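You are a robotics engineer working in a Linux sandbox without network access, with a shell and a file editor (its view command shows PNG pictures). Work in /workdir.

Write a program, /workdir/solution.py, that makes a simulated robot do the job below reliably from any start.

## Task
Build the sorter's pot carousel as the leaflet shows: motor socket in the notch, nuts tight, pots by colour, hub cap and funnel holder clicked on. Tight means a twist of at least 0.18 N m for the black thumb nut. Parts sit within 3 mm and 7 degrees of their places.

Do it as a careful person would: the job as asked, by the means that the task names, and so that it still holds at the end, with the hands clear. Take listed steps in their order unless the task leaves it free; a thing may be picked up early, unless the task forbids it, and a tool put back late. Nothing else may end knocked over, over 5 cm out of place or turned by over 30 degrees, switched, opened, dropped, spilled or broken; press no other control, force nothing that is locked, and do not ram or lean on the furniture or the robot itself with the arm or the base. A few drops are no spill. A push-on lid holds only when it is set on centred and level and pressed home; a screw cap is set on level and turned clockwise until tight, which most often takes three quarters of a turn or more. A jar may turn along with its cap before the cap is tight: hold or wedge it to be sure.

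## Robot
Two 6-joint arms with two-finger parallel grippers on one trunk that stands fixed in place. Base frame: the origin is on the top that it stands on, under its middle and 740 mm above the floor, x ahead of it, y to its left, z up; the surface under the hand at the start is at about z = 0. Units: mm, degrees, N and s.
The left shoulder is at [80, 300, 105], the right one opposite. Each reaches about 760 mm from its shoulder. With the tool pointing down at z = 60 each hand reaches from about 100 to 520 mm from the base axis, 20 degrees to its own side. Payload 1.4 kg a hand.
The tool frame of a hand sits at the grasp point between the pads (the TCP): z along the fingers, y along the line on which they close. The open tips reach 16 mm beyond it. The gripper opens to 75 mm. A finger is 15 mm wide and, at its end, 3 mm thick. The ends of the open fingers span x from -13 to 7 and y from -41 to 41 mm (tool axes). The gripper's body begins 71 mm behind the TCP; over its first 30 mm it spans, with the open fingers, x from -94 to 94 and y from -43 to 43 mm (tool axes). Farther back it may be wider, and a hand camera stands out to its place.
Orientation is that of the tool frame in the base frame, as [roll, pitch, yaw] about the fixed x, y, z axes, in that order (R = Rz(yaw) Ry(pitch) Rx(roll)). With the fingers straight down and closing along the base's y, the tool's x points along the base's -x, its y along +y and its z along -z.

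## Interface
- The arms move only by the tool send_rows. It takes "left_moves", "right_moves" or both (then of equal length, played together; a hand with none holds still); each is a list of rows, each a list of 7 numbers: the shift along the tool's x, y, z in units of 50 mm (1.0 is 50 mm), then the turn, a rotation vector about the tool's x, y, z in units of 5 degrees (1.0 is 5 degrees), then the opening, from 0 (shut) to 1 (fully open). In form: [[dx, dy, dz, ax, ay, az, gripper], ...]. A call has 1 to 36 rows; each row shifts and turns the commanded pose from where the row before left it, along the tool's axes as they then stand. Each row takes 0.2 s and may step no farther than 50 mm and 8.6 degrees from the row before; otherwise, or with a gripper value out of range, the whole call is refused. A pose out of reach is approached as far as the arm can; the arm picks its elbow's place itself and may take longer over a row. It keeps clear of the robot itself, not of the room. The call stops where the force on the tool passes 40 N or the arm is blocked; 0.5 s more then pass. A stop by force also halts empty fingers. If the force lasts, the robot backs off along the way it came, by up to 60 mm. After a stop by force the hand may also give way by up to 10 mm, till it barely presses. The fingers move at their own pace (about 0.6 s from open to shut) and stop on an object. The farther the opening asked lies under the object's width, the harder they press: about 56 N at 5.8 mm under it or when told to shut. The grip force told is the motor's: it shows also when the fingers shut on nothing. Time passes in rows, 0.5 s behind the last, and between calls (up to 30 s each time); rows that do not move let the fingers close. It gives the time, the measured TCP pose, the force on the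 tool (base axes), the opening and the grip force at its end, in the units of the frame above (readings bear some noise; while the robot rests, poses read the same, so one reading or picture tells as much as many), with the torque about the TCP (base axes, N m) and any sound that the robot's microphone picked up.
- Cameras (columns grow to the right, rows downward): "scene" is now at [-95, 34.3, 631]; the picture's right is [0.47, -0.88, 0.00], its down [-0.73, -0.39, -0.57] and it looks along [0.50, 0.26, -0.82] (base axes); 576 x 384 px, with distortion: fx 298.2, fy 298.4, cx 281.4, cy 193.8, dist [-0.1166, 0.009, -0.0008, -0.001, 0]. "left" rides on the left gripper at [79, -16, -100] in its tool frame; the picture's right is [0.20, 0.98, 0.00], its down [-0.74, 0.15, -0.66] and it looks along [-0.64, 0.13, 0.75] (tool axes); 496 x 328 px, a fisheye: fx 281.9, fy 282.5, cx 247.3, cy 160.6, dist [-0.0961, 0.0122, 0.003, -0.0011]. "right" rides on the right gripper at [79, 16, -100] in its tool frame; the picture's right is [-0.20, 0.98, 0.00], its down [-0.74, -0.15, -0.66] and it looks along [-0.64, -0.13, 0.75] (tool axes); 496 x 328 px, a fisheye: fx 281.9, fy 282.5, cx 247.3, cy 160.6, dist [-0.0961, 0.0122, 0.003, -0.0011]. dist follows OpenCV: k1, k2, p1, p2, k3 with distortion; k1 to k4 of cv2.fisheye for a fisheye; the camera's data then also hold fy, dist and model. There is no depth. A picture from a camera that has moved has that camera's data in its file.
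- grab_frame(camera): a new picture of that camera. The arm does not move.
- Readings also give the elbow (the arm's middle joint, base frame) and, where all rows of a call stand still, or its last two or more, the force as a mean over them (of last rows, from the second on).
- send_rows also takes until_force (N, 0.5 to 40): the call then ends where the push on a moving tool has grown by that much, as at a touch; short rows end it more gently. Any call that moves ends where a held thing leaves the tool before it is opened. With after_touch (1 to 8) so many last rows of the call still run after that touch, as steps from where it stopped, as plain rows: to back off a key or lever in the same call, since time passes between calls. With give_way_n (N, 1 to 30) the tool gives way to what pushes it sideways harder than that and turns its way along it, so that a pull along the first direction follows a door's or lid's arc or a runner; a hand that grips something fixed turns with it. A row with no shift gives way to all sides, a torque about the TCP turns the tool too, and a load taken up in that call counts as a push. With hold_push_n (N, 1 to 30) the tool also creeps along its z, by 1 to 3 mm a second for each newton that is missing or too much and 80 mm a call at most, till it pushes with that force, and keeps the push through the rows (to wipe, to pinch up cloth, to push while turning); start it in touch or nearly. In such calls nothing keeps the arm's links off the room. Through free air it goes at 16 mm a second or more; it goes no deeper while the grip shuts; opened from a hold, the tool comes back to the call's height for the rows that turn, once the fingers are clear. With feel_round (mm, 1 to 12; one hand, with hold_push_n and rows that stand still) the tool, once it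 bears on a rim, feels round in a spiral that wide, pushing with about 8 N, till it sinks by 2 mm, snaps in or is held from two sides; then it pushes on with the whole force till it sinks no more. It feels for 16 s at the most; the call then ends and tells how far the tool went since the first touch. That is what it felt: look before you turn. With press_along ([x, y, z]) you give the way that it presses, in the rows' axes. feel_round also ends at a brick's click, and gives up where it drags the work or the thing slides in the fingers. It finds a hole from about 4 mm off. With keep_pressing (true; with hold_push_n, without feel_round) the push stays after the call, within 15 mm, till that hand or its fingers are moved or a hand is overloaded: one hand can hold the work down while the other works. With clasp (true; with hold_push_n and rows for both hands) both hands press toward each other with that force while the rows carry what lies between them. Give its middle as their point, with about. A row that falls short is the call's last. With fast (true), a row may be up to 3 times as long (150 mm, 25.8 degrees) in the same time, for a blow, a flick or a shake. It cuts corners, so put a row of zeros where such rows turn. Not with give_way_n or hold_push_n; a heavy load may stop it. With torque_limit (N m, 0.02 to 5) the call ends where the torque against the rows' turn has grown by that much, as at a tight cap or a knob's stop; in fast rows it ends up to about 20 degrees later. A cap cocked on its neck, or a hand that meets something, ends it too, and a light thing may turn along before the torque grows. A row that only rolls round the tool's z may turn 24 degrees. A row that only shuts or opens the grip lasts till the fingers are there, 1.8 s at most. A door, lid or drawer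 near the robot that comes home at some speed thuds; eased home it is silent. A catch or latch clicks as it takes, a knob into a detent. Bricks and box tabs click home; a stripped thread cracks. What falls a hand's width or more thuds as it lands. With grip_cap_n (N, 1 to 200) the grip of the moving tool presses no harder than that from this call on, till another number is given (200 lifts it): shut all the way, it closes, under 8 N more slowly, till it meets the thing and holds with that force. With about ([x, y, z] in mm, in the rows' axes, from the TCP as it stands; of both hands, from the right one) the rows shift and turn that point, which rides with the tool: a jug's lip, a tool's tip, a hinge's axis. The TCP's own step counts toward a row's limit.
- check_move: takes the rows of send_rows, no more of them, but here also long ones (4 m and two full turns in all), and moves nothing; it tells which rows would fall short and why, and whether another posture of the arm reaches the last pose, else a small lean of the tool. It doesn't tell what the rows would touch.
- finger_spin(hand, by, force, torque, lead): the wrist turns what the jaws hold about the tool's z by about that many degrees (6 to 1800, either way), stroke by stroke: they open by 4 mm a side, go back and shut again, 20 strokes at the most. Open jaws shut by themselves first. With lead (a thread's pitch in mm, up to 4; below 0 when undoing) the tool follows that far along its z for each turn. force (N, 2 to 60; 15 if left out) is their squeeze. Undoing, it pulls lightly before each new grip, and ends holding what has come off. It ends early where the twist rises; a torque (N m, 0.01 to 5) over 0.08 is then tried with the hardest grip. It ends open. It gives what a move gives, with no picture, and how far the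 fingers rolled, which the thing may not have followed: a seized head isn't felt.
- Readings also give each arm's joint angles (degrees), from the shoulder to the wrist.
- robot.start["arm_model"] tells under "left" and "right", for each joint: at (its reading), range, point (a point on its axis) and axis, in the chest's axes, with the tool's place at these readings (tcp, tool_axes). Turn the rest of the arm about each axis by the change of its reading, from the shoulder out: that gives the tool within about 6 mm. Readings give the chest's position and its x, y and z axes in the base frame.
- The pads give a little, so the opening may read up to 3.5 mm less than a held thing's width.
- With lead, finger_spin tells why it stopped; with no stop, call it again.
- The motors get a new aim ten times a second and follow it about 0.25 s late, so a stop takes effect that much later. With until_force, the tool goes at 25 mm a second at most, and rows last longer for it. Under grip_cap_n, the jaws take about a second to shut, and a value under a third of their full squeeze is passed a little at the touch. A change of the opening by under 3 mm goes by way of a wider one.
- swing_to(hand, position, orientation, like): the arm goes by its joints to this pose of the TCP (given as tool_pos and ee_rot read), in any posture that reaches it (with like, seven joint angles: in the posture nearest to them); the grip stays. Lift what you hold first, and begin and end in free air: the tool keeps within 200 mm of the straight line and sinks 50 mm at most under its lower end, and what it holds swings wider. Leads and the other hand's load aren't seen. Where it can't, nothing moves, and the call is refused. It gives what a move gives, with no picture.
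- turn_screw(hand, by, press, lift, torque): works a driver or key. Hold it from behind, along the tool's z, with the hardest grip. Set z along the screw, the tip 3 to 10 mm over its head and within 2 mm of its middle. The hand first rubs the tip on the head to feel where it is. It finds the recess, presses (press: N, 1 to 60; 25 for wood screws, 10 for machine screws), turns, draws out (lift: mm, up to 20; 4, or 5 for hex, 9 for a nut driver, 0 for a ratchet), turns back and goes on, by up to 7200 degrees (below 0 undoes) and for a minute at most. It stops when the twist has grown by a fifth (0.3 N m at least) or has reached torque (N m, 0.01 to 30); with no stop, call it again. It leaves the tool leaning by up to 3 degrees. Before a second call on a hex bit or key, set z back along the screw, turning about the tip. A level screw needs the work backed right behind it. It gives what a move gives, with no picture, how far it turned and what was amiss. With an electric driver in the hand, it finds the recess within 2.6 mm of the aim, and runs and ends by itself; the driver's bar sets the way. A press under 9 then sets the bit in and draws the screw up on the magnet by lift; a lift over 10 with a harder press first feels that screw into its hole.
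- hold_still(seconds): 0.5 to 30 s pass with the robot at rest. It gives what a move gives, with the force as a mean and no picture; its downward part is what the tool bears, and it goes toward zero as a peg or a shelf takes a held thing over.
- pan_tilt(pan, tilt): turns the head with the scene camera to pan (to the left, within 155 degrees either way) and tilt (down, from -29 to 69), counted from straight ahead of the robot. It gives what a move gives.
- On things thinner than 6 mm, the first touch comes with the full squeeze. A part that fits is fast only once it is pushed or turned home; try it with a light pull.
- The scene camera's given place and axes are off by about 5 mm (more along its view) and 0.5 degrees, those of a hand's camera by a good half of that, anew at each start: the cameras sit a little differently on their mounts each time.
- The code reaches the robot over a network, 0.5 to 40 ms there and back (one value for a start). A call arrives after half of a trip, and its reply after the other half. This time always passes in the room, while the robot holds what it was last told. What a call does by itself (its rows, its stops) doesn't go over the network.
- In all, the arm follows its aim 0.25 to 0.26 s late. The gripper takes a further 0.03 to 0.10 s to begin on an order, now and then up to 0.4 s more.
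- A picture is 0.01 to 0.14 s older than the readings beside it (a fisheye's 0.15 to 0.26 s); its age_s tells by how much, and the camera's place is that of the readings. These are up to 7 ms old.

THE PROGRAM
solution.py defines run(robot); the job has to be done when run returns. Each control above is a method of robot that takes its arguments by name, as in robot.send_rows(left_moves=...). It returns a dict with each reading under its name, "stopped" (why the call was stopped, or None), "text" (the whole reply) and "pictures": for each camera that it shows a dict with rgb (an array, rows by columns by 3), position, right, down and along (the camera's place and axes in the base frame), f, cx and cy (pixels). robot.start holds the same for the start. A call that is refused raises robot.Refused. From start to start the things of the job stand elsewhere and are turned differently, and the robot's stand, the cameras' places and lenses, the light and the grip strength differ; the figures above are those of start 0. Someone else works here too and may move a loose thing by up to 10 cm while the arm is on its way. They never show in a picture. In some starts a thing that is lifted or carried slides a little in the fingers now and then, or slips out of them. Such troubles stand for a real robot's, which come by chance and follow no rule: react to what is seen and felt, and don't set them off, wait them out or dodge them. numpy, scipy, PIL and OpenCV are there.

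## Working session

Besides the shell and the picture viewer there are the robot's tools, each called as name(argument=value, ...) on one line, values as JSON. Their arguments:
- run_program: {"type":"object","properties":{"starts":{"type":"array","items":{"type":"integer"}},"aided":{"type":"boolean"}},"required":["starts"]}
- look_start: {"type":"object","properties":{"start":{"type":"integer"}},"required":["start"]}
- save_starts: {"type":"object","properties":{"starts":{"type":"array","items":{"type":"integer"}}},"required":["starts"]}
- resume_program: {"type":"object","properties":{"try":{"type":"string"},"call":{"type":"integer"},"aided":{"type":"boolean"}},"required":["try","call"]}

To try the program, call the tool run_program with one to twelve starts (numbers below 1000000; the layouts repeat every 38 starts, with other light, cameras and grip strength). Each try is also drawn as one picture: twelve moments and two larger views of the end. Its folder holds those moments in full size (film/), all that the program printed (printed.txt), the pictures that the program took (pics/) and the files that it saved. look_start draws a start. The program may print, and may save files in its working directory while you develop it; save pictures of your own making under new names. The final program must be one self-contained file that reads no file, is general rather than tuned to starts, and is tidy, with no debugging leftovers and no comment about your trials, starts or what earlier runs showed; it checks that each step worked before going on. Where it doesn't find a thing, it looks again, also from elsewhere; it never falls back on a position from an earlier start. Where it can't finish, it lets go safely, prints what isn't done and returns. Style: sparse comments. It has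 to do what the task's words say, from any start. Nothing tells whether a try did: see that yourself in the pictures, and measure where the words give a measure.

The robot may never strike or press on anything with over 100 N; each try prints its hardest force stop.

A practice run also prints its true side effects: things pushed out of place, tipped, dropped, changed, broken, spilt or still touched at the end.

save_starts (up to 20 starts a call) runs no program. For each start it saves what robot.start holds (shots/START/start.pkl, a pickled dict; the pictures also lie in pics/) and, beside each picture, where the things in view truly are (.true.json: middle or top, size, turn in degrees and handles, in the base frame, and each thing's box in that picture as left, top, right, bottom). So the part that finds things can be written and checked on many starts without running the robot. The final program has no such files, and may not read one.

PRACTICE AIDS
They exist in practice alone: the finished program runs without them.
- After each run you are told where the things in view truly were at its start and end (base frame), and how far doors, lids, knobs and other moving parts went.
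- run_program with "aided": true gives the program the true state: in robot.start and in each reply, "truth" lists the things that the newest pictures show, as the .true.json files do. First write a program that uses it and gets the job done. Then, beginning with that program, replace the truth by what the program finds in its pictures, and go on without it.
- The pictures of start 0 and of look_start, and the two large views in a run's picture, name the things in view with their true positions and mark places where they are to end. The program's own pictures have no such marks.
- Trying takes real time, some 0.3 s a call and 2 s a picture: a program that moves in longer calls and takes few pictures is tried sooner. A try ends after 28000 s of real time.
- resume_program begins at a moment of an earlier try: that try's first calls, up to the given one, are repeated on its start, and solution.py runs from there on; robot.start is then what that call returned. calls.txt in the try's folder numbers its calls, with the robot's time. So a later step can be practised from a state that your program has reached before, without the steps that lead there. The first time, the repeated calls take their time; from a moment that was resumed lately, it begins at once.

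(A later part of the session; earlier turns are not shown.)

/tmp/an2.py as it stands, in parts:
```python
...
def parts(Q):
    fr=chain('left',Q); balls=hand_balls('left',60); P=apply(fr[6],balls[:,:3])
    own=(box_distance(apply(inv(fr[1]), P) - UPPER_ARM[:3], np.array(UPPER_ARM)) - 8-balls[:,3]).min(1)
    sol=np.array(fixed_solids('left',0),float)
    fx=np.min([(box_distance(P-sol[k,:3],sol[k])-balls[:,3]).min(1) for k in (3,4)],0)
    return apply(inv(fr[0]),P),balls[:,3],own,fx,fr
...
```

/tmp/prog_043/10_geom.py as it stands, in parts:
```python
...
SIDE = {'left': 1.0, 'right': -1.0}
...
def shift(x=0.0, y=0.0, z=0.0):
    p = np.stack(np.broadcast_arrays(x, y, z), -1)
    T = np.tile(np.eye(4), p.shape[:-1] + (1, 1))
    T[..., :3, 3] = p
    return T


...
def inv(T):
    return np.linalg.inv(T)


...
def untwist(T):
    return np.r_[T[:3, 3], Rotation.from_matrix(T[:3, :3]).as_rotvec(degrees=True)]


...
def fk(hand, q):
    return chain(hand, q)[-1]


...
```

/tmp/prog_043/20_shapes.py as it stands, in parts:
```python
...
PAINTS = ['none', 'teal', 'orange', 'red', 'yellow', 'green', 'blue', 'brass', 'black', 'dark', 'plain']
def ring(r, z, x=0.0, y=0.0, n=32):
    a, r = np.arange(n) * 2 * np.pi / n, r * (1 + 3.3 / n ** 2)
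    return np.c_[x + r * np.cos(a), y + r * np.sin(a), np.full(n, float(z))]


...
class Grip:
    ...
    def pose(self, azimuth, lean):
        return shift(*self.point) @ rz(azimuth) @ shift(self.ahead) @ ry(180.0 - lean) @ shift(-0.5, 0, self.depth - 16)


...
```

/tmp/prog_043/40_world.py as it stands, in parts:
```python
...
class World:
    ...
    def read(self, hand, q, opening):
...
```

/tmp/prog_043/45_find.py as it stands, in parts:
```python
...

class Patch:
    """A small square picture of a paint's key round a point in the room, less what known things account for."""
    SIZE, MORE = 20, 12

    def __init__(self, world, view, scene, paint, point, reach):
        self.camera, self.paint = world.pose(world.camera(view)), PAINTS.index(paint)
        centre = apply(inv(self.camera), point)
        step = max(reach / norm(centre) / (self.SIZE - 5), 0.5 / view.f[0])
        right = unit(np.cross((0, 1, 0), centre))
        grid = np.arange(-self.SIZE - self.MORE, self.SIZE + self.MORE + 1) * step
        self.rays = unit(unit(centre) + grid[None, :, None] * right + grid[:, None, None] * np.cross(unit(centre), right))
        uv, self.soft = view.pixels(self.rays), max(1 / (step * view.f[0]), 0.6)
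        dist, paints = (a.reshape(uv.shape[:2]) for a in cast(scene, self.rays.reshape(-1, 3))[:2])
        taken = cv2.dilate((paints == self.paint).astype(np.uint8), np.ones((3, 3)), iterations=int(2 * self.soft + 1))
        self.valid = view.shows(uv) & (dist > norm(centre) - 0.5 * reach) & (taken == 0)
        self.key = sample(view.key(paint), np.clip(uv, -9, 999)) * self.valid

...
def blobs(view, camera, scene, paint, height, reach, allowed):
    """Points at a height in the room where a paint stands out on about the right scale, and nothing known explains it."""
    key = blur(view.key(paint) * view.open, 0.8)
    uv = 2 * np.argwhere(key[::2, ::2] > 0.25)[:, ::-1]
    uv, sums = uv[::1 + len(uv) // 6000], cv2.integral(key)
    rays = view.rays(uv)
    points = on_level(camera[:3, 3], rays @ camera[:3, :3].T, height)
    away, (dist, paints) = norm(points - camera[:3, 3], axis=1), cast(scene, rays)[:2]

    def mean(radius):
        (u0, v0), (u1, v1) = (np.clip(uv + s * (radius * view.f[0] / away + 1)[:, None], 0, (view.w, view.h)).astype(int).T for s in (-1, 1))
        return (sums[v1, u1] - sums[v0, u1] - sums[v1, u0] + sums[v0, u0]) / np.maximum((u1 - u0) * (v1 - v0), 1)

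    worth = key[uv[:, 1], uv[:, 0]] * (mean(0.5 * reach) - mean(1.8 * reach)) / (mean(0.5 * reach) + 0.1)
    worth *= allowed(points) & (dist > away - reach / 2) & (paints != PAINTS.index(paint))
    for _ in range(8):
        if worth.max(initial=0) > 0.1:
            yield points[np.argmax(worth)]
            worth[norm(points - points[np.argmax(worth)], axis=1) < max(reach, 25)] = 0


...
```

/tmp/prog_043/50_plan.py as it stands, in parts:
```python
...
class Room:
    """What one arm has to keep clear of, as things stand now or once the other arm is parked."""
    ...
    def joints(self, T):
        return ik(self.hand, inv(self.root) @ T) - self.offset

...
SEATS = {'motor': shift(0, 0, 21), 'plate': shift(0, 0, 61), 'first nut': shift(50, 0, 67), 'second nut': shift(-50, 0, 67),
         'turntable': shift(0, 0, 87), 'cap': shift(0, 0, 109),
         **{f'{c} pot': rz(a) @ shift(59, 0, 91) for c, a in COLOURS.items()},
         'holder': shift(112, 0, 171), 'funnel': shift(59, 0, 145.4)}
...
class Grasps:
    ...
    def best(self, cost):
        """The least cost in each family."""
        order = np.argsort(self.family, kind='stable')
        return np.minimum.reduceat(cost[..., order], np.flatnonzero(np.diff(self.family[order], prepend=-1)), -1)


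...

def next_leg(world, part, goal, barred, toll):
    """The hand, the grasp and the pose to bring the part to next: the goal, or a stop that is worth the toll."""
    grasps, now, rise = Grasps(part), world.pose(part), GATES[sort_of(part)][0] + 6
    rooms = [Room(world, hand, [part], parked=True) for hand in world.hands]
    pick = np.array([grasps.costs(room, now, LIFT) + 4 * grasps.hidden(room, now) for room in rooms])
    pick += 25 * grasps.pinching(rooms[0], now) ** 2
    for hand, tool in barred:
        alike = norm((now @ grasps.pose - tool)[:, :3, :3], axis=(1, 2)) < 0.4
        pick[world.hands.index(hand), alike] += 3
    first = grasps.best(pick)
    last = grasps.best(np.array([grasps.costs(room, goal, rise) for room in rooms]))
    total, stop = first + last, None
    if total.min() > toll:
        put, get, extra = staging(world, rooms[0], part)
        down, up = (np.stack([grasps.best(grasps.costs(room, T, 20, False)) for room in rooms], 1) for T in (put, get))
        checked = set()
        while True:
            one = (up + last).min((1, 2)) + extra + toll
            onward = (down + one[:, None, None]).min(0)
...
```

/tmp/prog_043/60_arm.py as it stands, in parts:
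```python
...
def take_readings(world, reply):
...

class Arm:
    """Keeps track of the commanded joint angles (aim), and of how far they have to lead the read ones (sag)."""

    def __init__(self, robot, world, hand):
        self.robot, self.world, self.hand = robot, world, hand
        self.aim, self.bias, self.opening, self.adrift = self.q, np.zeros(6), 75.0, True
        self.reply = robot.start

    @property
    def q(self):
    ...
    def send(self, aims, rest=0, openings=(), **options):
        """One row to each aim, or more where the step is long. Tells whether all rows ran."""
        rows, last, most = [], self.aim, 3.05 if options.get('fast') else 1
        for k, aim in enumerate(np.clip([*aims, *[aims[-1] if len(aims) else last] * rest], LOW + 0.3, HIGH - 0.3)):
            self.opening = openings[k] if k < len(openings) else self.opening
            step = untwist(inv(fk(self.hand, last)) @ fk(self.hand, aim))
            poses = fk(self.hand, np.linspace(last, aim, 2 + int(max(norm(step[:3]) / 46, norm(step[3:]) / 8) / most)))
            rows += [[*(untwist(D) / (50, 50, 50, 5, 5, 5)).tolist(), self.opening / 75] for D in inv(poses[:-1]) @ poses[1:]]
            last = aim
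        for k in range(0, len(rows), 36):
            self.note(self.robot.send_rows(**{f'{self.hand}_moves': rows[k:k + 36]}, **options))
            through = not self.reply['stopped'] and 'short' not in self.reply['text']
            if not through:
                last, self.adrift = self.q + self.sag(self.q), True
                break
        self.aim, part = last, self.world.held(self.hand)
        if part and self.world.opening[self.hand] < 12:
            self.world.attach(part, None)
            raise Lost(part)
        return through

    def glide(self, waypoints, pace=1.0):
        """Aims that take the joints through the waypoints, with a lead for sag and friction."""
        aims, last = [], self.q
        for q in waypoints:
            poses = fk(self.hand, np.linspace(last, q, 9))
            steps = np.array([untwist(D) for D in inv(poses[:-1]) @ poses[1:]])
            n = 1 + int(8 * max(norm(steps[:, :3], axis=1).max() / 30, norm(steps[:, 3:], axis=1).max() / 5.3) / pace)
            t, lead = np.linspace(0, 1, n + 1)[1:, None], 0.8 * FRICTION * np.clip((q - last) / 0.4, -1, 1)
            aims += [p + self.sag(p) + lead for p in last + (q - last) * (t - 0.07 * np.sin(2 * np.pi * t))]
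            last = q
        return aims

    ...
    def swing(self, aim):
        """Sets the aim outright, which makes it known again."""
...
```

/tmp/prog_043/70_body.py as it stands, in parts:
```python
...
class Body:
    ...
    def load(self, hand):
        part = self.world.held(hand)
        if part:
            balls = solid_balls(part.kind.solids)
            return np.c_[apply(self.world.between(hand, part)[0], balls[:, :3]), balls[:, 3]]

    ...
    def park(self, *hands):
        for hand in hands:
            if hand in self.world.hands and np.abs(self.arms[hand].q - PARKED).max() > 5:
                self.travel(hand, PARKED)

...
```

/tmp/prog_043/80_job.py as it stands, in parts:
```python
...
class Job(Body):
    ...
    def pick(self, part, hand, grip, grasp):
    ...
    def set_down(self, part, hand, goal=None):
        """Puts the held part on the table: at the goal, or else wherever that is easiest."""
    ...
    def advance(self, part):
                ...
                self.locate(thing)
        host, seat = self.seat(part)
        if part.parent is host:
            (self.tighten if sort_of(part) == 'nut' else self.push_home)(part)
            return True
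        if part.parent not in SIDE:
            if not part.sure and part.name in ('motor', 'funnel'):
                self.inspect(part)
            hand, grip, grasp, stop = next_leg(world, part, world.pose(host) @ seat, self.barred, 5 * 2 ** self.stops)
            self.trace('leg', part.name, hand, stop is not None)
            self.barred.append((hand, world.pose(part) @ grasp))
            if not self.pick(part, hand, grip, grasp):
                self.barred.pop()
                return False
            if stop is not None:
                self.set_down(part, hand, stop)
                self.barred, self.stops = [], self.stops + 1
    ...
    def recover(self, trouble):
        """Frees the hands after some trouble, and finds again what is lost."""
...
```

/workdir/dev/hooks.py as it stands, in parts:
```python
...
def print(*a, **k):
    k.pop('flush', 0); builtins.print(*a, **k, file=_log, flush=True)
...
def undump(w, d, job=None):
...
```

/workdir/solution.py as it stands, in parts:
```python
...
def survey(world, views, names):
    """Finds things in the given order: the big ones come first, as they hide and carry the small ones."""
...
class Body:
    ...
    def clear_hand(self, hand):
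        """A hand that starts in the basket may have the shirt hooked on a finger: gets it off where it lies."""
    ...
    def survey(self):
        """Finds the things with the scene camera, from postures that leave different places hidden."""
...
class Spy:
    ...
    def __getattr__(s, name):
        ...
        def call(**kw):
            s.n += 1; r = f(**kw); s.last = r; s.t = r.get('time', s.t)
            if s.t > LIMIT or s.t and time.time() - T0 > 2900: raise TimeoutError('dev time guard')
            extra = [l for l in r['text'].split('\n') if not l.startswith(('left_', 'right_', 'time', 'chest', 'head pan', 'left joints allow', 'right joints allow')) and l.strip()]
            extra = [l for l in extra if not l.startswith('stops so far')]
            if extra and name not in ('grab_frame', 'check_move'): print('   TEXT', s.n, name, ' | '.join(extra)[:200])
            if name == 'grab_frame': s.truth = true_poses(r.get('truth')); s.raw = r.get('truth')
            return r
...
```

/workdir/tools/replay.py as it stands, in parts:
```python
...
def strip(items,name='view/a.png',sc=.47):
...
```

```bash
cd /workdir; sed -n 200,206p prog/20_shapes.py; grep -n "^PAINTS" prog/*.py; ls -d runs/0{25,26,29,42,43}_start* | sed 's/.*_start//' | awk '{print $1%38}' | sort -n | uniq -c | awk '{printf "%s:%s ",$2,$1}'; echo
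python3 - <<'E'
import re
def sub(f,a,b):
    s=open(f).read(); assert s.count(a)==1,(f,a,s.count(a)); open(f,'w').write(s.replace(a,b))
sub('prog/60_arm.py','''    def glide(self, waypoints, pace=1.0):''','''    def refusals(self, q):
        """Of four poses close round these readings, how many the robot would stop short of to keep clear of itself."""
        around = shift(*ring(5, -3, n=4).T) @ fk(self.hand, q)
        poses = np.concatenate([fk(self.hand, np.linspace(self.aim, q, 6)), around])
        rows = [row(D, self.opening) for D in inv(poses[:-1]) @ poses[1:]]
        short = re.search(r'short: row ([\\d, ]+)', self.robot.check_move(**{f'{self.hand}_moves': rows})['text'])
        return sum(int(k) > 5 for k in short[1].split(',') if k.strip()) if short else 0

    def glide(self, waypoints, pace=1.0):''')
sub('prog/60_arm.py','''            rows += [[*(untwist(D) / (50, 50, 50, 5, 5, 5)).tolist(), self.opening / 75] for D in inv(poses[:-1]) @ poses[1:]]''',
'''            rows += [row(D, self.opening) for D in inv(poses[:-1]) @ poses[1:]]''')
sub('prog/60_arm.py','''class Arm:
''','''def row(step, opening):
    return [*(untwist(step) / (50, 50, 50, 5, 5, 5)).tolist(), opening / 75]


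class Arm:
''')
sub('prog/50_plan.py','def next_leg(world, part, goal, barred, toll):','def next_leg(world, part, goal, barred, toll, arms):')
sub('prog/50_plan.py','''    first = grasps.best(pick)
''','''    if world.berth > 0:  # the robot has stopped short of its own body, so it is asked about each grasp
        for h, k in np.argwhere(pick < 20):
            pick[h, k] += 20 * arms[world.hands[h]].refusals(rooms[h].joints(now @ grasps.pose[k]))
        pick[pick >= 20] += 20
    first = grasps.best(pick)
''')
sub('prog/80_job.py','''            hand, grip, grasp, stop = next_leg(world, part, world.pose(host) @ seat, self.barred, 5 * 2 ** self.stops)''',
'''            if world.berth > 0:
                self.park(*SIDE)
            hand, grip, grasp, stop = next_leg(world, part, world.pose(host) @ seat, self.barred, 5 * 2 ** self.stops, self.arms)''')
sub('prog/50_plan.py','''        pick[pick >= 20] += 20
''','')
sub('prog/45_find.py','''(dist > away - reach / 2) & (paints != PAINTS.index(paint))''','''(dist > away - reach / 2) & ~explains(paints, paint)''')
sub('prog/45_find.py','''cv2.dilate((paints == self.paint).astype(np.uint8)''','''cv2.dilate(explains(paints, paint).astype(np.uint8)''')
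sub('prog/45_find.py','''class Patch:
''','''def explains(paints, paint):
    """Which of these paints would pass for the given one; blue in the shade passes for black."""
    return (paints == PAINTS.index(paint)) | (paints == PAINTS.index('blue')) & (paint == 'black')


class Patch:
''')
E
grep -n "def ring" -A4 prog/*.py; grep -n "def shift" -A6 prog/10_geom.py; grep -n "\brow\b" prog/*.py | cut -c1-140; grep -n "next_leg" tools/*.py dev/*.py | cut -c1-160; grep -n "check_move\|would meet" tools/fake.py
```

```text
def pot_kind(colour):
    return Kind([lathe([(0, 0), (19.7, 0), (22.8, 36), (20.6, 36), (0, 16)], colour)], [drum(20.5, 0, 12), drum(22.5, 12, 36)],
                colour, [Grip((0, 0, 29), 45, 9)], 0)


prog/20_shapes.py:5:PAINTS = ['none', 'teal', 'orange', 'red', 'yellow', 'green', 'blue', 'brass', 'black', 'dark', 'plain']
0:1 1:1 3:2 4:2 5:1 7:3 8:1 9:2 10:1 11:2 12:1 13:1 14:2 15:1 16:1 17:2 18:2 19:2 20:2 21:2 24:1 26:2 27:1 28:2 29:2 30:1 31:2 33:1 35:1 37:3 
prog/20_shapes.py:8:def ring(r, z, x=0.0, y=0.0, n=32):
prog/20_shapes.py-9-    a, r = np.arange(n) * 2 * np.pi / n, r * (1 + 3.3 / n ** 2)
prog/20_shapes.py-10-    return np.c_[x + r * np.cos(a), y + r * np.sin(a), np.full(n, float(z))]
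prog/20_shapes.py-11-
prog/20_shapes.py-12-
17:def shift(x=0.0, y=0.0, z=0.0):
18-    p = np.stack(np.broadcast_arrays(x, y, z), -1)
19-    T = np.tile(np.eye(4), p.shape[:-1] + (1, 1))
20-    T[..., :3, 3] = p
21-    return T
22-
23-
prog/50_plan.py:200:        self.grip, self.lean = [row[0] for row in rows], np.array([row[2] for row in rows], float)
prog/60_arm.py:19:def row(step, opening):
prog/60_arm.py:48:        """One row to each aim, or more where the step is long. Tells whether all rows ran."""
prog/60_arm.py:54:            rows += [row(D, self.opening) for D in inv(poses[:-1]) @ poses[1:]]
prog/60_arm.py:72:        rows = [row(D, self.opening) for D in inv(poses[:-1]) @ poses[1:]]
prog/60_arm.py:73:        short = re.search(r'short: row ([\d, ]+)', self.robot.check_move(**{f'{self.hand}_moves': rows})['text'])
prog/80_job.py:315:        """Turns a nut down in strokes, quick ones first, until the twist stops the hand twice in a row."""
tools/fake.py:60:_next_leg = next_leg
tools/fake.py:61:def next_leg(world, part, *a):
tools/fake.py:62:    r = _next_leg(world, part, *a); G = Grasps(part); k = np.argmin(norm(G.pose - r[2], axis=(1, 2)))
tools/t_plan.py:13:            try: r=next_leg(w,p,goal)
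dev/g1.py:8:            hand, grip, grasp, stop = next_leg(w, part, w.pose(w.parts['base']) @ SEATS[part.name], job.barred, 5)
dev/p1.py:16:            hand, grip, grasp, stop = next_leg(w, nut, w.pose(w.parts['base']) @ SEATS[nut.name], [], 5)
```

```bash
cd /workdir; sed -i 's/def row(step/def as_row(step/; s/\[row(D, self.opening)/[as_row(D, self.opening)/' prog/60_arm.py
cat > dev/g1.py <<'E'
def _build(job):
    undump(job.world, pickle.load(open('/workdir/runs/045_start20/ck20.pkl', 'rb'))); take_readings(job.world, job.robot.start)
    for hand, arm in job.arms.items():
        arm.swing(arm.q + (0, -6, -10, -3, 0, 0))
    w = job.world; job.park(*SIDE)
    for n in ('motor', 'plate', 'first nut', 'second nut', 'turntable', 'cap', 'blue pot'): pass
    part = w.parts['green pot']
    for _ in range(4):
        try:
            if w.berth > 0: job.park(*SIDE)
            t = time.time()
            hand, grip, grasp, stop = next_leg(w, part, w.pose(w.parts['base']) @ SEATS[part.name], job.barred, 5, job.arms)
            q = Room(w, hand).joints(w.pose(part) @ grasp)
            print('leg', hand, stop is not None, q.round(), w.berth, untwist(grasp).round(), job.arms[hand].refusals(q), time.time() - t)
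            job.barred.append((hand, w.pose(part) @ grasp))
            if job.pick(part, hand, grip, grasp):
                print('PICKED'); job.set_down(part, hand); break
        except Trouble as e:
            print('TROUBLE', e, job.arms[hand].q.round()); job.recover(e)
Job.build = _build
E
./mk hooks g1 full; python3 tools/names.py
```

```text
2503 solution.py
unused globals: ['all_truth', 'finger_shape', 'os', 'pot_kind', 'qfine', 'resume', 'sheet', 'sys']
unused methods: []
stored, never read: ['last', 'truth']
unknown attrs: ['MORE', 'SIZE', 'min']
```

run_program(starts=[20], aided=true)

```text
start 20: the program ran to its end; ended at 54 s after 122 calls; force stops 0; side effects: none; picture: runs/049_start20/film.png
truly, at the start (base frame, mm): carousel base middle [364.0, -84.0, 94.0], turned -6.0 degrees; stepper motor middle [282.0, -256.0, 53.0], turned -179.0 degrees; motor plate middle [342.0, -298.0, 15.0], turned -90.0 degrees; turntable middle [388.0, 275.0, 15.0], turned -90.0 degrees; red sorting pot middle [153.0, 201.0, 18.0], turned -101.0 degrees; yellow sorting pot middle [380.0, 112.0, 22.0], turned -146.0 degrees; green sorting pot middle [61.0, 158.0, 18.0], turned 69.0 degrees; blue sorting pot middle [300.0, 44.0, 18.0], turned 6.0 degrees; feed funnel middle [435.0, -360.0, 27.0], turned -63.0 degrees; black thumb nut middle [235.0, -321.0, 11.0], turned -6.0 degrees; black thumb nut middle [265.0, -466.0, 12.0], turned -26.0 degrees; hub cap middle [415.0, 26.0, 8.0], turned -5.0 degrees; funnel holder middle [527.0, -336.0, 10.0], turned 65.0 degrees; white motor tray middle [350.0, -333.0, 20.0], turned -90.0 degrees; grey pot tray middle [350.0, 233.0, 5.0], turned -90.0 degrees; green plug middle [260.0,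 432.0, 7.0], turned 180.0 degrees
truly, at the end (base frame, mm): carousel base middle [364.0, -84.0, 94.0], turned -6.0 degrees; stepper motor middle [282.0, -256.0, 53.0], turned -179.0 degrees; motor plate middle [342.0, -298.0, 15.0], turned -90.0 degrees; turntable middle [388.0, 275.0, 15.0], turned -90.0 degrees; red sorting pot middle [153.0, 201.0, 18.0], turned -101.0 degrees; yellow sorting pot middle [380.0, 112.0, 22.0], turned -146.0 degrees; green sorting pot middle [151.0, 106.0, 18.0], turned 78.0 degrees; blue sorting pot middle [300.0, 44.0, 18.0], turned 6.0 degrees; feed funnel middle [435.0, -360.0, 27.0], turned -63.0 degrees; black thumb nut middle [235.0, -321.0, 11.0], turned -6.0 degrees; black thumb nut middle [265.0, -466.0, 12.0], turned -26.0 degrees; hub cap middle [415.0, 26.0, 8.0], turned -5.0 degrees; funnel holder middle [527.0, -336.0, 10.0], turned 65.0 degrees; blue plug middle [207.0, 434.0, 7.0], turned -180.0 degrees; green plug middle [260.0, 432.0, 7.0], turned 180.0 degrees; white motor tray middle [350.0, -333.0, 20.0], turned -90.0 degrees
```

```bash
cd /workdir; cut -c1-220 runs/049_start20/log.txt | tail -30
```

```text
leg left False [ 86. -30. 145.  55.  97.  42.] 0 [ -1.   1.  36.  65. 156.  -7.] 4 1.1865184307098389
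  look 7 l GREENP 0.74, redpot 0.82
   TEXT 8 send_rows left hand out of reach, approached as far as the arm can: row 2 (row 2: the arm would meet the robot's body; short by 5.0 mm and 0.0 degrees)
  settle miss [ 0.5 -0.8  5.6] [-0.1  0.5 -1.5  1.3  0.  -0. ]
TROUBLE the left arm was stopped [ 89. -34. 140.  62.  96.  45.]
leg left False [ 73.  -9. 136.  61.  82.  30.] 8 [   1.   -1.   36.  -65. -156.   -7.] 0 27.049628734588623
  look 104 l GREENP 0.81, redpot 0.83
  look 106 l GREENP 0.74, redpot 0.81
  look 109 l GREENP 0.70, redpot 0.89
[109] round 0.47
[110] gripped 43.5 45
  look 112 l GREENP 0.76, redpot 0.82
PICKED
  look 114 l GREENP 0.67, redpot 0.79, bluepo 0.92
  look 119 l GREENP 0.73, redpot 0.73, bluepo 0.73
Not done: motor, plate, first nut, second nut, turntable, cap, blue pot, green pot, yellow pot, red pot, holder, funnel.
FINAL moto [-39,-176,-17] t0 y-173; plat [25,-215,-50] t0 y-84; turn [11,360,-84] t0 y6; red  [-274,261,-92] t0; yell [20,138,-88] t0; gree [-148,167,-92] t0; blue [-52,180,-92] t0; funn [65,-267,-142] t0; seco [-29,-249
```

```bash
cd /workdir; cp -r prog /tmp/prog_049; cat > dev/g3.py <<'E'
def _build(job):
    for hand, arm in job.arms.items():
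        job.clear_hand(hand)
        if hand in job.world.hands and job.world.pose(hand)[2, 3] < 170: arm.swing(arm.q + (0, -6, -10, -3, 0, 0))
    job.mark('cleared'); job.survey(); job.mark('surveyed')
    print('MISSING', [n for n in SEATS if job.world.parts[n].T is None])
Job.build = _build
E
./mk hooks g3 full; sed -i 's/time.time() - T0 > 2900/time.time() - T0 > 800/' solution.py
```

```text
2490 solution.py
```

run_program(starts=[762,766,783,785,794,796], aided=true)

```text
start 762: the program ran to its end; ended at 79 s after 32 calls; force stops 0; side effects: none; picture: runs/050_start762/film.png
truly, at the start (base frame, mm): carousel base middle [342.0, 385.0, 94.0], turned 178.0 degrees; stepper motor middle [134.0, 111.0, 49.0], turned -132.0 degrees; motor plate middle [342.0, 102.0, 15.0], turned -90.0 degrees; turntable middle [388.0, 675.0, 15.0], turned -90.0 degrees; red sorting pot middle [234.0, 621.0, 22.0], turned 69.0 degrees; yellow sorting pot middle [385.0, 519.0, 22.0], turned -49.0 degrees; green sorting pot middle [58.0, 570.0, 18.0], turned -149.0 degrees; blue sorting pot middle [134.0, 489.0, 18.0], turned -68.0 degrees; feed funnel middle [545.0, 10.0, 23.0], turned -118.0 degrees; black thumb nut middle [266.0, 88.0, 11.0], turned 23.0 degrees; black thumb nut middle [236.0, -48.0, 11.0], turned -80.0 degrees; hub cap middle [471.0, 504.0, 12.0], turned 0.0 degrees; funnel holder middle [435.0, 59.0, 14.0], turned 82.0 degrees; teal club t-shirt middle [345.0, -241.0, 37.0], its own corners (two of the hem, then the upper outer ends) [[412.0, -248.0, 6.0], [336.0, -265.0, 6.0], [315.0, -144.0, 5.0], [392.0, -315.0, 7.0]], the middle of its top edge [238.0, -192.0, 6.0], 18% lying open; shirt basket middle [340.0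, -232.0, 40.0], turned 180.0 degrees; grey pot tray middle [350.0, 633.0, 5.0], turned -90.0 degrees
truly, at the end (base frame, mm): carousel base middle [342.0, 385.0, 94.0], turned 178.0 degrees; stepper motor middle [134.0, 111.0, 49.0], turned -132.0 degrees; motor plate middle [342.0, 102.0, 15.0], turned -90.0 degrees; turntable middle [388.0, 675.0, 15.0], turned -90.0 degrees; red sorting pot middle [234.0, 621.0, 22.0], turned 69.0 degrees; yellow sorting pot middle [385.0, 519.0, 22.0], turned -49.0 degrees; green sorting pot middle [58.0, 570.0, 18.0], turned -149.0 degrees; blue sorting pot middle [134.0, 489.0, 18.0], turned -68.0 degrees; feed funnel middle [545.0, 10.0, 23.0], turned -118.0 degrees; black thumb nut middle [266.0, 88.0, 11.0], turned 23.0 degrees; black thumb nut middle [236.0, -48.0, 11.0], turned -80.0 degrees; hub cap middle [471.0, 504.0, 12.0], turned 0.0 degrees; funnel holder middle [435.0, 59.0, 14.0], turned 82.0 degrees; teal club t-shirt middle [335.0, -251.0, 39.0], its own corners (two of the hem, then the upper outer ends) [[413.0, -249.0, 6.0], [336.0, -262.0, 5.0], [315.0, -143.0, 5.0], [392.0, -315.0, 7.0]], the middle of its top edge [238.0, -193.0, 6.0], 18% lying open; shirt basket middle [340.0, -232.0, 40.0], turned 180.0 degrees; grey pot tray middle [350.0, 633.0, 5.0], turned -90.0 degrees

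start 766: the program ran to its end; ended at 332 s after 168 calls; force stops 1, the hardest at 40 N; side effects: club tee is still touched; picture: runs/050_start766/film.png
truly, at the start (base frame, mm): carousel base middle [233.0, 354.0, 94.0], turned 90.0 degrees; stepper motor middle [119.0, 165.0, 49.0], turned -115.0 degrees; motor plate middle [342.0, 102.0, 15.0], turned -90.0 degrees; turntable middle [388.0, 675.0, 15.0], turned -90.0 degrees; red sorting pot middle [49.0, 552.0, 18.0], turned 62.0 degrees; yellow sorting pot middle [357.0, 513.0, 22.0], turned -179.0 degrees; green sorting pot middle [184.0, 724.0, 18.0], turned 99.0 degrees; blue sorting pot middle [159.0, 562.0, 18.0], turned 178.0 degrees; feed funnel middle [373.0, -51.0, 27.0], turned -167.0 degrees; black thumb nut middle [249.0, 43.0, 11.0], turned -57.0 degrees; black thumb nut middle [188.0, 22.0, 7.0], turned -65.0 degrees; hub cap middle [476.0, 451.0, 8.0], turned 69.0 degrees; funnel holder middle [443.0, 58.0, 14.0], turned -162.0 degrees; teal club t-shirt middle [345.0, -241.0, 37.0], its own corners (two of the hem, then the upper outer ends) [[412.0, -248.0, 6.0], [336.0, -265.0, 6.0], [315.0, -144.0, 5.0], [392.0, -315.0, 7.0]], the middle of its top edge [238.0, -192.0, 6.0], 18% lying open; shirt basket middle [340.0, -232.0, 40.0], turned 180.0 degrees; carousel leaflet middle [610.0, 352.0, 133.0], turned -91.0 degrees
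truly, at the end (base frame, mm): carousel base middle [233.0, 354.0, 94.0], turned 90.0 degrees; stepper motor middle [119.0, 165.0, 49.0], turned -115.0 degrees; motor plate middle [342.0, 102.0, 15.0], turned -90.0 degrees; turntable middle [388.0, 675.0, 15.0], turned -90.0 degrees; red sorting pot middle [49.0, 552.0, 18.0], turned 62.0 degrees; green sorting pot middle [184.0, 724.0, 18.0], turned 99.0 degrees; blue sorting pot middle [159.0, 562.0, 18.0], turned 178.0 degrees; feed funnel middle [373.0, -51.0, 27.0], turned -167.0 degrees; black thumb nut middle [249.0, 43.0, 11.0], turned -57.0 degrees; black thumb nut middle [188.0, 22.0, 7.0], turned -65.0 degrees; hub cap middle [476.0, 451.0, 8.0], turned 69.0 degrees; funnel holder middle [443.0, 58.0, 14.0], turned -162.0 degrees; teal club t-shirt middle [344.0, -249.0, 39.0], its own corners (two of the hem, then the upper outer ends) [[413.0, -250.0, 6.0], [332.0, -265.0, 5.0], [315.0, -143.0, 5.0], [392.0, -315.0, 7.0]], the middle of its top edge [238.0, -193.0, 6.0], 18% lying open; shirt basket middle [340.0, -232.0, 40.0], turned 180.0 degrees; carousel leaflet middle [610.0, 352.0, 133.0], turned -91.0 degrees; white motor tray middle [350.0, 67.0, 20.0], turned -90.0 degrees

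start 783: the program ran to its end; ended at 68 s after 34 calls; force stops 0; side effects: club tee is still touched; picture: runs/050_start783/film.png
truly, at the start (base frame, mm): carousel base middle [285.0, 366.0, 94.0], turned -98.0 degrees; stepper motor middle [257.0, 180.0, 53.0], turned 59.0 degrees; motor plate middle [342.0, 102.0, 15.0], turned -90.0 degrees; turntable middle [388.0, 675.0, 15.0], turned -90.0 degrees; red sorting pot middle [242.0, 595.0, 22.0], turned -165.0 degrees; yellow sorting pot middle [358.0, 533.0, 22.0], turned -90.0 degrees; green sorting pot middle [147.0, 671.0, 18.0], turned -62.0 degrees; blue sorting pot middle [131.0, 481.0, 18.0], turned -49.0 degrees; feed funnel middle [438.0, -21.0, 31.0], turned -90.0 degrees; black thumb nut middle [255.0, 51.0, 11.0], turned 15.0 degrees; black thumb nut middle [226.0, -9.0, 11.0], turned -163.0 degrees; hub cap middle [465.0, 315.0, 8.0], turned -68.0 degrees; funnel holder middle [538.0, 47.0, 10.0], turned 175.0 degrees; teal club t-shirt middle [347.0, -242.0, 38.0], its own corners (two of the hem, then the upper outer ends) [[413.0, -250.0, 6.0], [336.0, -265.0, 5.0], [318.0, -143.0, 5.0], [392.0, -316.0, 7.0]], the middle of its top edge [237.0, -193.0, 6.0], 18% lying open; shirt basket middle [340.0, -232.0, 40.0], turned 180.0 degrees; carousel leaflet middle [610.0, 350.0, 133.0], turned -90.0 degrees
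truly, at the end (base frame, mm): carousel base middle [285.0, 366.0, 94.0], turned -98.0 degrees; stepper motor middle [257.0, 180.0, 53.0], turned 59.0 degrees; motor plate middle [342.0, 102.0, 15.0], turned -90.0 degrees; blue sorting pot middle [131.0, 481.0, 18.0], turned -49.0 degrees; feed funnel middle [438.0, -21.0, 31.0], turned -90.0 degrees; black thumb nut middle [255.0, 51.0, 11.0], turned 15.0 degrees; black thumb nut middle [226.0, -9.0, 11.0], turned -163.0 degrees; hub cap middle [465.0, 315.0, 8.0], turned -68.0 degrees; funnel holder middle [538.0, 47.0, 10.0], turned 175.0 degrees; teal club t-shirt middle [375.0, -262.0, 63.0], its own corners (two of the hem, then the upper outer ends) [[387.0, -200.0, 5.0], [378.0, -265.0, 17.0], [328.0, -274.0, 5.0], [453.0, -323.0, 7.0]], the middle of its top edge [302.0, -241.0, 7.0], 15% lying open; shirt basket middle [340.0, -232.0, 40.0], turned 180.0 degrees; carousel leaflet middle [610.0, 350.0, 133.0], turned -90.0 degrees; white motor tray middle [350.0, 67.0, 20.0], turned -90.0 degrees; grey pot tray middle [350.0, 633.0, 5.0], turned -90.0 degrees

start 785: the program ran to its end; ended at 73 s after 30 calls; force stops 0; side effects: none; picture: runs/050_start785/film.png
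truly, at the start (base frame, mm): carousel base middle [277.0, 368.0, 94.0], turned -172.0 degrees; stepper motor middle [158.0, 216.0, 49.0], turned 128.0 degrees; motor plate middle [342.0, 102.0, 15.0], turned -90.0 degrees; turntable middle [388.0, 675.0, 15.0], turned -90.0 degrees; red sorting pot middle [52.0, 630.0, 18.0], turned 61.0 degrees; yellow sorting pot middle [324.0, 526.0, 22.0], turned 119.0 degrees; green sorting pot middle [234.0, 726.0, 22.0], turned 124.0 degrees; blue sorting pot middle [107.0, 497.0, 18.0], turned -85.0 degrees; feed funnel middle [438.0, -21.0, 31.0], turned -90.0 degrees; black thumb nut middle [177.0, 60.0, 7.0], turned 126.0 degrees; black thumb nut middle [246.0, -32.0, 11.0], turned 145.0 degrees; hub cap middle [431.0, 514.0, 12.0], turned 41.0 degrees; funnel holder middle [435.0, 96.0, 14.0], turned -90.0 degrees; teal club t-shirt middle [345.0, -241.0, 36.0], its own corners (two of the hem, then the upper outer ends) [[412.0, -248.0, 6.0], [336.0, -264.0, 6.0], [315.0, -144.0, 5.0], [392.0, -316.0, 7.0]], the middle of its top edge [238.0, -191.0, 6.0], 18% lying open; shirt basket middle [340.0, -232.0, 40.0], turned 180.0 degrees; grey pot tray middle [350.0, 633.0, 5.0], turned -90.0 degrees
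truly, at the end (base frame, mm): carousel base middle [277.0, 368.0, 94.0], turned -172.0 degrees; stepper motor middle [158.0, 216.0, 49.0], turned 128.0 degrees; motor plate middle [342.0, 102.0, 15.0], turned -90.0 degrees; turntable middle [388.0, 675.0, 15.0], turned -90.0 degrees; red sorting pot middle [52.0, 630.0, 18.0], turned 61.0 degrees; yellow sorting pot middle [324.0, 526.0, 22.0], turned 119.0 degrees; green sorting pot middle [234.0, 726.0, 22.0], turned 124.0 degrees; blue sorting pot middle [107.0, 497.0, 18.0], turned -85.0 degrees; feed funnel middle [438.0, -21.0, 31.0], turned -90.0 degrees; black thumb nut middle [177.0, 60.0, 7.0], turned 126.0 degrees; black thumb nut middle [246.0, -32.0, 11.0], turned 145.0 degrees; hub cap middle [431.0, 514.0, 12.0], turned 41.0 degrees; funnel holder middle [435.0, 96.0, 14.0], turned -90.0 degrees; teal club t-shirt middle [362.0, -260.0, 36.0], its own corners (two of the hem, then the upper outer ends) [[417.0, -254.0, 5.0], [336.0, -263.0, 6.0], [324.0, -141.0, 5.0], [393.0, -318.0, 6.0]], the middle of its top edge [237.0, -199.0, 6.0], 19% lying open; shirt basket middle [340.0, -232.0, 40.0], turned 180.0 degrees; grey pot tray middle [350.0, 633.0, 5.0], turned -90.0 degrees

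start 794: the program ran to its end; ended at 73 s after 40 calls; force stops 2, the hardest at 40 N; side effects: club tee is still touched; picture: runs/050_start794/film.png
truly, at the start (base frame, mm): carousel base middle [337.0, 360.0, 94.0], turned 163.0 degrees; stepper motor middle [239.0, 154.0, 53.0], turned 167.0 degrees; motor plate middle [342.0, 102.0, 15.0], turned -90.0 degrees; turntable middle [388.0, 675.0, 15.0], turned -90.0 degrees; red sorting pot middle [186.0, 589.0, 18.0], turned 2.0 degrees; yellow sorting pot middle [324.0, 514.0, 22.0], turned 106.0 degrees; green sorting pot middle [253.0, 746.0, 22.0], turned 158.0 degrees; blue sorting pot middle [121.0, 495.0, 18.0], turned 139.0 degrees; feed funnel middle [377.0, -9.0, 27.0], turned -83.0 degrees; black thumb nut middle [145.0, 113.0, 7.0], turned -53.0 degrees; black thumb nut middle [181.0, -31.0, 7.0], turned -158.0 degrees; hub cap middle [421.0, 518.0, 12.0], turned -141.0 degrees; funnel holder middle [435.0, 97.0, 14.0], turned -90.0 degrees; teal club t-shirt middle [345.0, -241.0, 37.0], its own corners (two of the hem, then the upper outer ends) [[412.0, -248.0, 6.0], [336.0, -265.0, 6.0], [315.0, -144.0, 5.0], [392.0, -316.0, 7.0]], the middle of its top edge [238.0, -192.0, 6.0], 18% lying open; shirt basket middle [340.0, -232.0, 40.0], turned 180.0 degrees; carousel leaflet middle [608.0, 370.0, 133.0], turned -89.0 degrees
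truly, at the end (base frame, mm): carousel base middle [337.0, 360.0, 94.0], turned 163.0 degrees; stepper motor middle [239.0, 154.0, 53.0], turned 167.0 degrees; motor plate middle [342.0, 102.0, 15.0], turned -90.0 degrees; yellow sorting pot middle [324.0, 514.0, 22.0], turned 106.0 degrees; blue sorting pot middle [121.0, 495.0, 18.0], turned 139.0 degrees; feed funnel middle [377.0, -9.0, 27.0], turned -83.0 degrees; black thumb nut middle [145.0, 113.0, 7.0], turned -53.0 degrees; black thumb nut middle [181.0, -31.0, 7.0], turned -158.0 degrees; hub cap middle [421.0, 518.0, 12.0], turned -141.0 degrees; funnel holder middle [435.0, 97.0, 14.0], turned -90.0 degrees; teal club t-shirt middle [368.0, -265.0, 52.0], its own corners (two of the hem, then the upper outer ends) [[438.0, -239.0, 6.0], [369.0, -290.0, 14.0], [347.0, -180.0, 5.0], [435.0, -320.0, 7.0]], the middle of its top edge [264.0, -238.0, 6.0], 16% lying open; shirt basket middle [340.0, -232.0, 40.0], turned 180.0 degrees; carousel leaflet middle [608.0, 370.0, 133.0], turned -89.0 degrees; white motor tray middle [350.0, 67.0, 20.0], turned -90.0 degrees; grey pot tray middle [350.0, 633.0, 5.0], turned -90.0 degrees

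start 796: the program ran to its end; ended at 66 s after 33 calls; force stops 0; side effects: club tee is still touched; picture: runs/050_start796/film.png
truly, at the start (base frame, mm): carousel base middle [242.0, 403.0, 94.0], turned -179.0 degrees; stepper motor middle [268.0, 171.0, 53.0], turned 4.0 degrees; motor plate middle [342.0, 102.0, 15.0], turned -90.0 degrees; turntable middle [394.0, 679.0, 15.0], turned -91.0 degrees; red sorting pot middle [100.0, 580.0, 18.0], turned -158.0 degrees; yellow sorting pot middle [362.0, 537.0, 22.0], turned -91.0 degrees; green sorting pot middle [76.0, 690.0, 18.0], turned -160.0 degrees; blue sorting pot middle [249.0, 533.0, 22.0], turned -39.0 degrees; feed funnel middle [547.0, -3.0, 23.0], turned 26.0 degrees; black thumb nut middle [274.0, 19.0, 11.0], turned -17.0 degrees; black thumb nut middle [243.0, -65.0, 12.0], turned -58.0 degrees; hub cap middle [463.0, 525.0, 12.0], turned -133.0 degrees; funnel holder middle [435.0, 96.0, 14.0], turned -90.0 degrees; teal club t-shirt middle [347.0, -242.0, 36.0], its own corners (two of the hem, then the upper outer ends) [[413.0, -250.0, 6.0], [336.0, -264.0, 6.0], [315.0, -144.0, 5.0], [392.0, -317.0, 7.0]], the middle of its top edge [238.0, -192.0, 6.0], 18% lying open; shirt basket middle [340.0, -232.0, 40.0], turned 180.0 degrees; grey pot tray middle [356.0, 638.0, 5.0], turned -91.0 degrees
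truly, at the end (base frame, mm): carousel base middle [242.0, 403.0, 94.0], turned -179.0 degrees; stepper motor middle [268.0, 171.0, 53.0], turned 4.0 degrees; motor plate middle [342.0, 102.0, 15.0], turned -90.0 degrees; turntable middle [394.0, 679.0, 15.0], turned -91.0 degrees; red sorting pot middle [100.0, 580.0, 18.0], turned -158.0 degrees; yellow sorting pot middle [362.0, 537.0, 22.0], turned -91.0 degrees; green sorting pot middle [76.0, 690.0, 18.0], turned -160.0 degrees; blue sorting pot middle [249.0, 533.0, 22.0], turned -39.0 degrees; feed funnel middle [547.0, -3.0, 23.0], turned 26.0 degrees; black thumb nut middle [274.0, 19.0, 11.0], turned -17.0 degrees; black thumb nut middle [243.0, -65.0, 12.0], turned -58.0 degrees; hub cap middle [463.0, 525.0, 12.0], turned -133.0 degrees; funnel holder middle [435.0, 96.0, 14.0], turned -90.0 degrees; teal club t-shirt middle [351.0, -259.0, 60.0], its own corners (two of the hem, then the upper outer ends) [[404.0, -275.0, 6.0], [341.0, -239.0, 13.0], [290.0, -145.0, 5.0], [410.0, -339.0, 8.0]], the middle of its top edge [275.0, -280.0, 6.0], 18% lying open; shirt basket middle [340.0, -232.0, 40.0], turned 180.0 degrees; white motor tray middle [350.0, 67.0, 20.0], turned -90.0 degrees
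```

```bash
cd /workdir; for d in runs/050_*; do echo $d; grep -E "hooked|pulled|CK|MISSING|TEXT|Error|cannot|stays|Stopped" $d/log.txt | cut -c1-150 | tail -14; done
```

```text
runs/050_start762
[6] hooked [ 25.47 -87.05] 2
[8] hooked [  14.9  -111.07] 16
[10] hooked [  15.85 -106.52] 24
[12] hooked [-191.79 -262.24] 26
CK 12 cleared  t=19 cpu=1 real=280
CK 30 surveyed  t=48 cpu=39 real=350
MISSING ['red pot']
runs/050_start766
[138] hooked [  24.12 -101.11] 2
[140] hooked [ 25.12 -98.03] 18
[142] hooked [ 25.12 -99.69] 24
[144] hooked [  25.12 -101.56] 18
[146] hooked [  25.12 -100.73] 14
[157] pulled 4.82 [-0.9, 1.7, -2.6]
[157] pulled 4.82 [-0.9, 1.7, -2.6]
[157] pulled 4.82 [-0.9, 1.7, -2.6]
[157] pulled 4.82 [-0.9, 1.7, -2.6]
[164] hooked [  25.12 -103.31] 2
The shirt stays hooked on the right hand, which is left where it was.
CK 165 cleared  t=329 cpu=29 real=781
    if s.t > LIMIT or s.t and time.time() - T0 > 800: raise TimeoutError('dev time guard')
TimeoutError: dev time guard
runs/050_start783
[6] hooked [ 26. -79.] 2
[8] hooked [ 26.   -82.64] 16
[10] hooked [ 26.   -87.35] 24
[12] hooked [ 26.   -90.63] 26
[14] hooked [ 26.   -63.16] 24
[25] pulled 45.0 [-2.9, 16.1, -12.3]
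[26] pulled 43.47 [-3.3, 11.2, -10.5]
[27] pulled 40.54 [-3.5, 12.3, -10.9]
[28] pulled 40.8 [-4.3, 10.8, -9.7]
    if s.t > LIMIT or s.t and time.time() - T0 > 800: raise TimeoutError('dev time guard')
TimeoutError: dev time guard
runs/050_start785
[6] hooked [ 26.   -86.53] 2
[8] hooked [12.83 17.25] 16
[10] hooked [-82.56 -85.31] 24
CK 10 cleared  t=13 cpu=1 real=165
CK 28 surveyed  t=41 cpu=39 real=236
MISSING []
runs/050_start794
[8] hooked [ 22.98 -75.99] 16
[10] hooked [ 25.47 -82.94] 24
[12] hooked [ 24.71 -91.87] 26
[14] hooked [ 24.71 -79.27] 24
   TEXT 25 send_rows stopped in row 3 (right hand): the force on the tool passed its limit at 40 N (the readings are from after the stop) (hand on the
[25] pulled 151.27 [-1.2, 0.6, -2.2]
   TEXT 26 send_rows stopped in row 1 (right hand): the force on the tool passed its limit at 40 N (the readings are from after the stop) (hand on the
[26] pulled 163.52 [1.7, 0.7, 1.2]
[27] pulled 149.72 [1.1, -4.6, -1.2]
[28] pulled 149.79 [1.0, -3.6, -0.4]
[37] hooked [ 22.9  -84.11] 2
[39] hooked [ 24.09 -93.86] 20
    if s.t > LIMIT or s.t and time.time() - T0 > 800: raise TimeoutError('dev time guard')
TimeoutError: dev time guard
runs/050_start796
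[6] hooked [ 26.   -92.54] 2
[8] hooked [  26.   -104.09] 16
[10] hooked [  26.   -102.35] 24
[12] hooked [  10.25 -116.17] 26
[14] hooked [  26.   -100.15] 24
[26] pulled 51.04 [-4.7, 19.9, -13.4]
[27] pulled 43.23 [-3.6, 13.6, -8.9]
[28] pulled 42.94 [-3.1, 14.7, -8.7]
[29] pulled 42.49 [-4.1, 14.5, -10.8]
    if s.t > LIMIT or s.t and time.time() - T0 > 800: raise TimeoutError('dev time guard')
TimeoutError: dev time guard
```

```bash
cd /workdir; grep TEXT runs/050_start794/log.txt | cut -c1-260; grep -E "hooked|pulled|TEXT" runs/050_start766/log.txt | cut -c1-170 | head -22; for s in 766 783 794 796; do ls runs/050_start$s/pics | grep png | head -24 | tr '\n' ' '; echo; done; python3 - <<'E'
import cv2,numpy as np,glob
rows=[]
for s,pick in ((766,(0,1,2,3,-1)),(794,(0,1,3,-2,-1)),(783,(0,1,2,3,-1)),(796,(0,1,2,3,-1))):
    f=[x for x in sorted(glob.glob(f'/workdir/runs/050_start{s}/pics/*_right.png'))]
    im=[]
    for k in pick:
        i=cv2.resize(cv2.imread(f[k]),(397,262)); cv2.putText(i,f'{s} '+f[k].split('/')[-1][:3],(5,20),0,0.7,(0,255,255),2); im.append(i)
    rows.append(np.hstack(im))
cv2.imwrite('/tmp/a.png',np.vstack(rows))
E
```

```text
   TEXT 25 send_rows stopped in row 3 (right hand): the force on the tool passed its limit at 40 N (the readings are from after the stop) (hand on the other arm); the commanded pose is now the measured one
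   TEXT 26 send_rows stopped in row 1 (right hand): the force on the tool passed its limit at 40 N (the readings are from after the stop) (hand on the other arm); the commanded pose is now the measured one
[6] hooked [ 26.   -67.58] 2
   TEXT 7 send_rows stopped in row 5 (right hand): the force on the tool passed its limit at 40 N (the readings are from after the stop); the commanded pose is now the me
[9] hooked [26.   -9.75] 16
[12] hooked [  23.61 -112.8 ] 24
[14] hooked [  25.12 -109.59] 26
[16] hooked [  24.9 -110. ] 24
[27] pulled 0.63 [-1.1, 3.4, -3.2]
[27] pulled 0.63 [-1.1, 3.4, -3.2]
[27] pulled 0.63 [-1.1, 3.4, -3.2]
[27] pulled 0.63 [-1.1, 3.4, -3.2]
[34] hooked [  24.02 -106.82] 2
[36] hooked [  24.9  -111.72] 20
[38] hooked [  25.12 -109.52] 16
[40] hooked [  24.4  -108.15] 28
[42] hooked [  25.12 -106.82] 18
[53] pulled 2.02 [-2.3, 3.1, -3.2]
[53] pulled 2.02 [-2.3, 3.1, -3.2]
[53] pulled 2.02 [-2.3, 3.1, -3.2]
[53] pulled 2.02 [-2.3, 3.1, -3.2]
[60] hooked [  25.12 -102.16] 2
[62] hooked [  25.12 -100.73] 26
[64] hooked [  25.12 -103.31] 24
000_left.png 000_right.png 000_scene.png 001_left.png 003_right.png 006_right.png 010_right.png 014_right.png 017_right.png 020_right.png 022_scene.png 024_scene.png 026_scene.png 038_left.png 042_right.png 044_right.png 047_right.png 050_right.png 052_right.png 055_scene.png 057_scene.png 059_scene.png 071_left.png 075_right.png 
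000_left.png 000_right.png 000_scene.png 001_left.png 003_right.png 006_right.png 009_right.png 012_right.png 015_right.png 018_right.png 020_scene.png 022_scene.png 024_scene.png 042_left.png 
000_left.png 000_right.png 000_scene.png 001_left.png 003_right.png 006_right.png 009_right.png 012_right.png 015_right.png 018_right.png 020_scene.png 022_scene.png 024_scene.png 041_left.png 046_right.png 049_right.png 
000_left.png 000_right.png 000_scene.png 001_left.png 003_right.png 006_right.png 009_right.png 012_right.png 015_right.png 018_right.png 020_scene.png 022_scene.png 024_scene.png 
```

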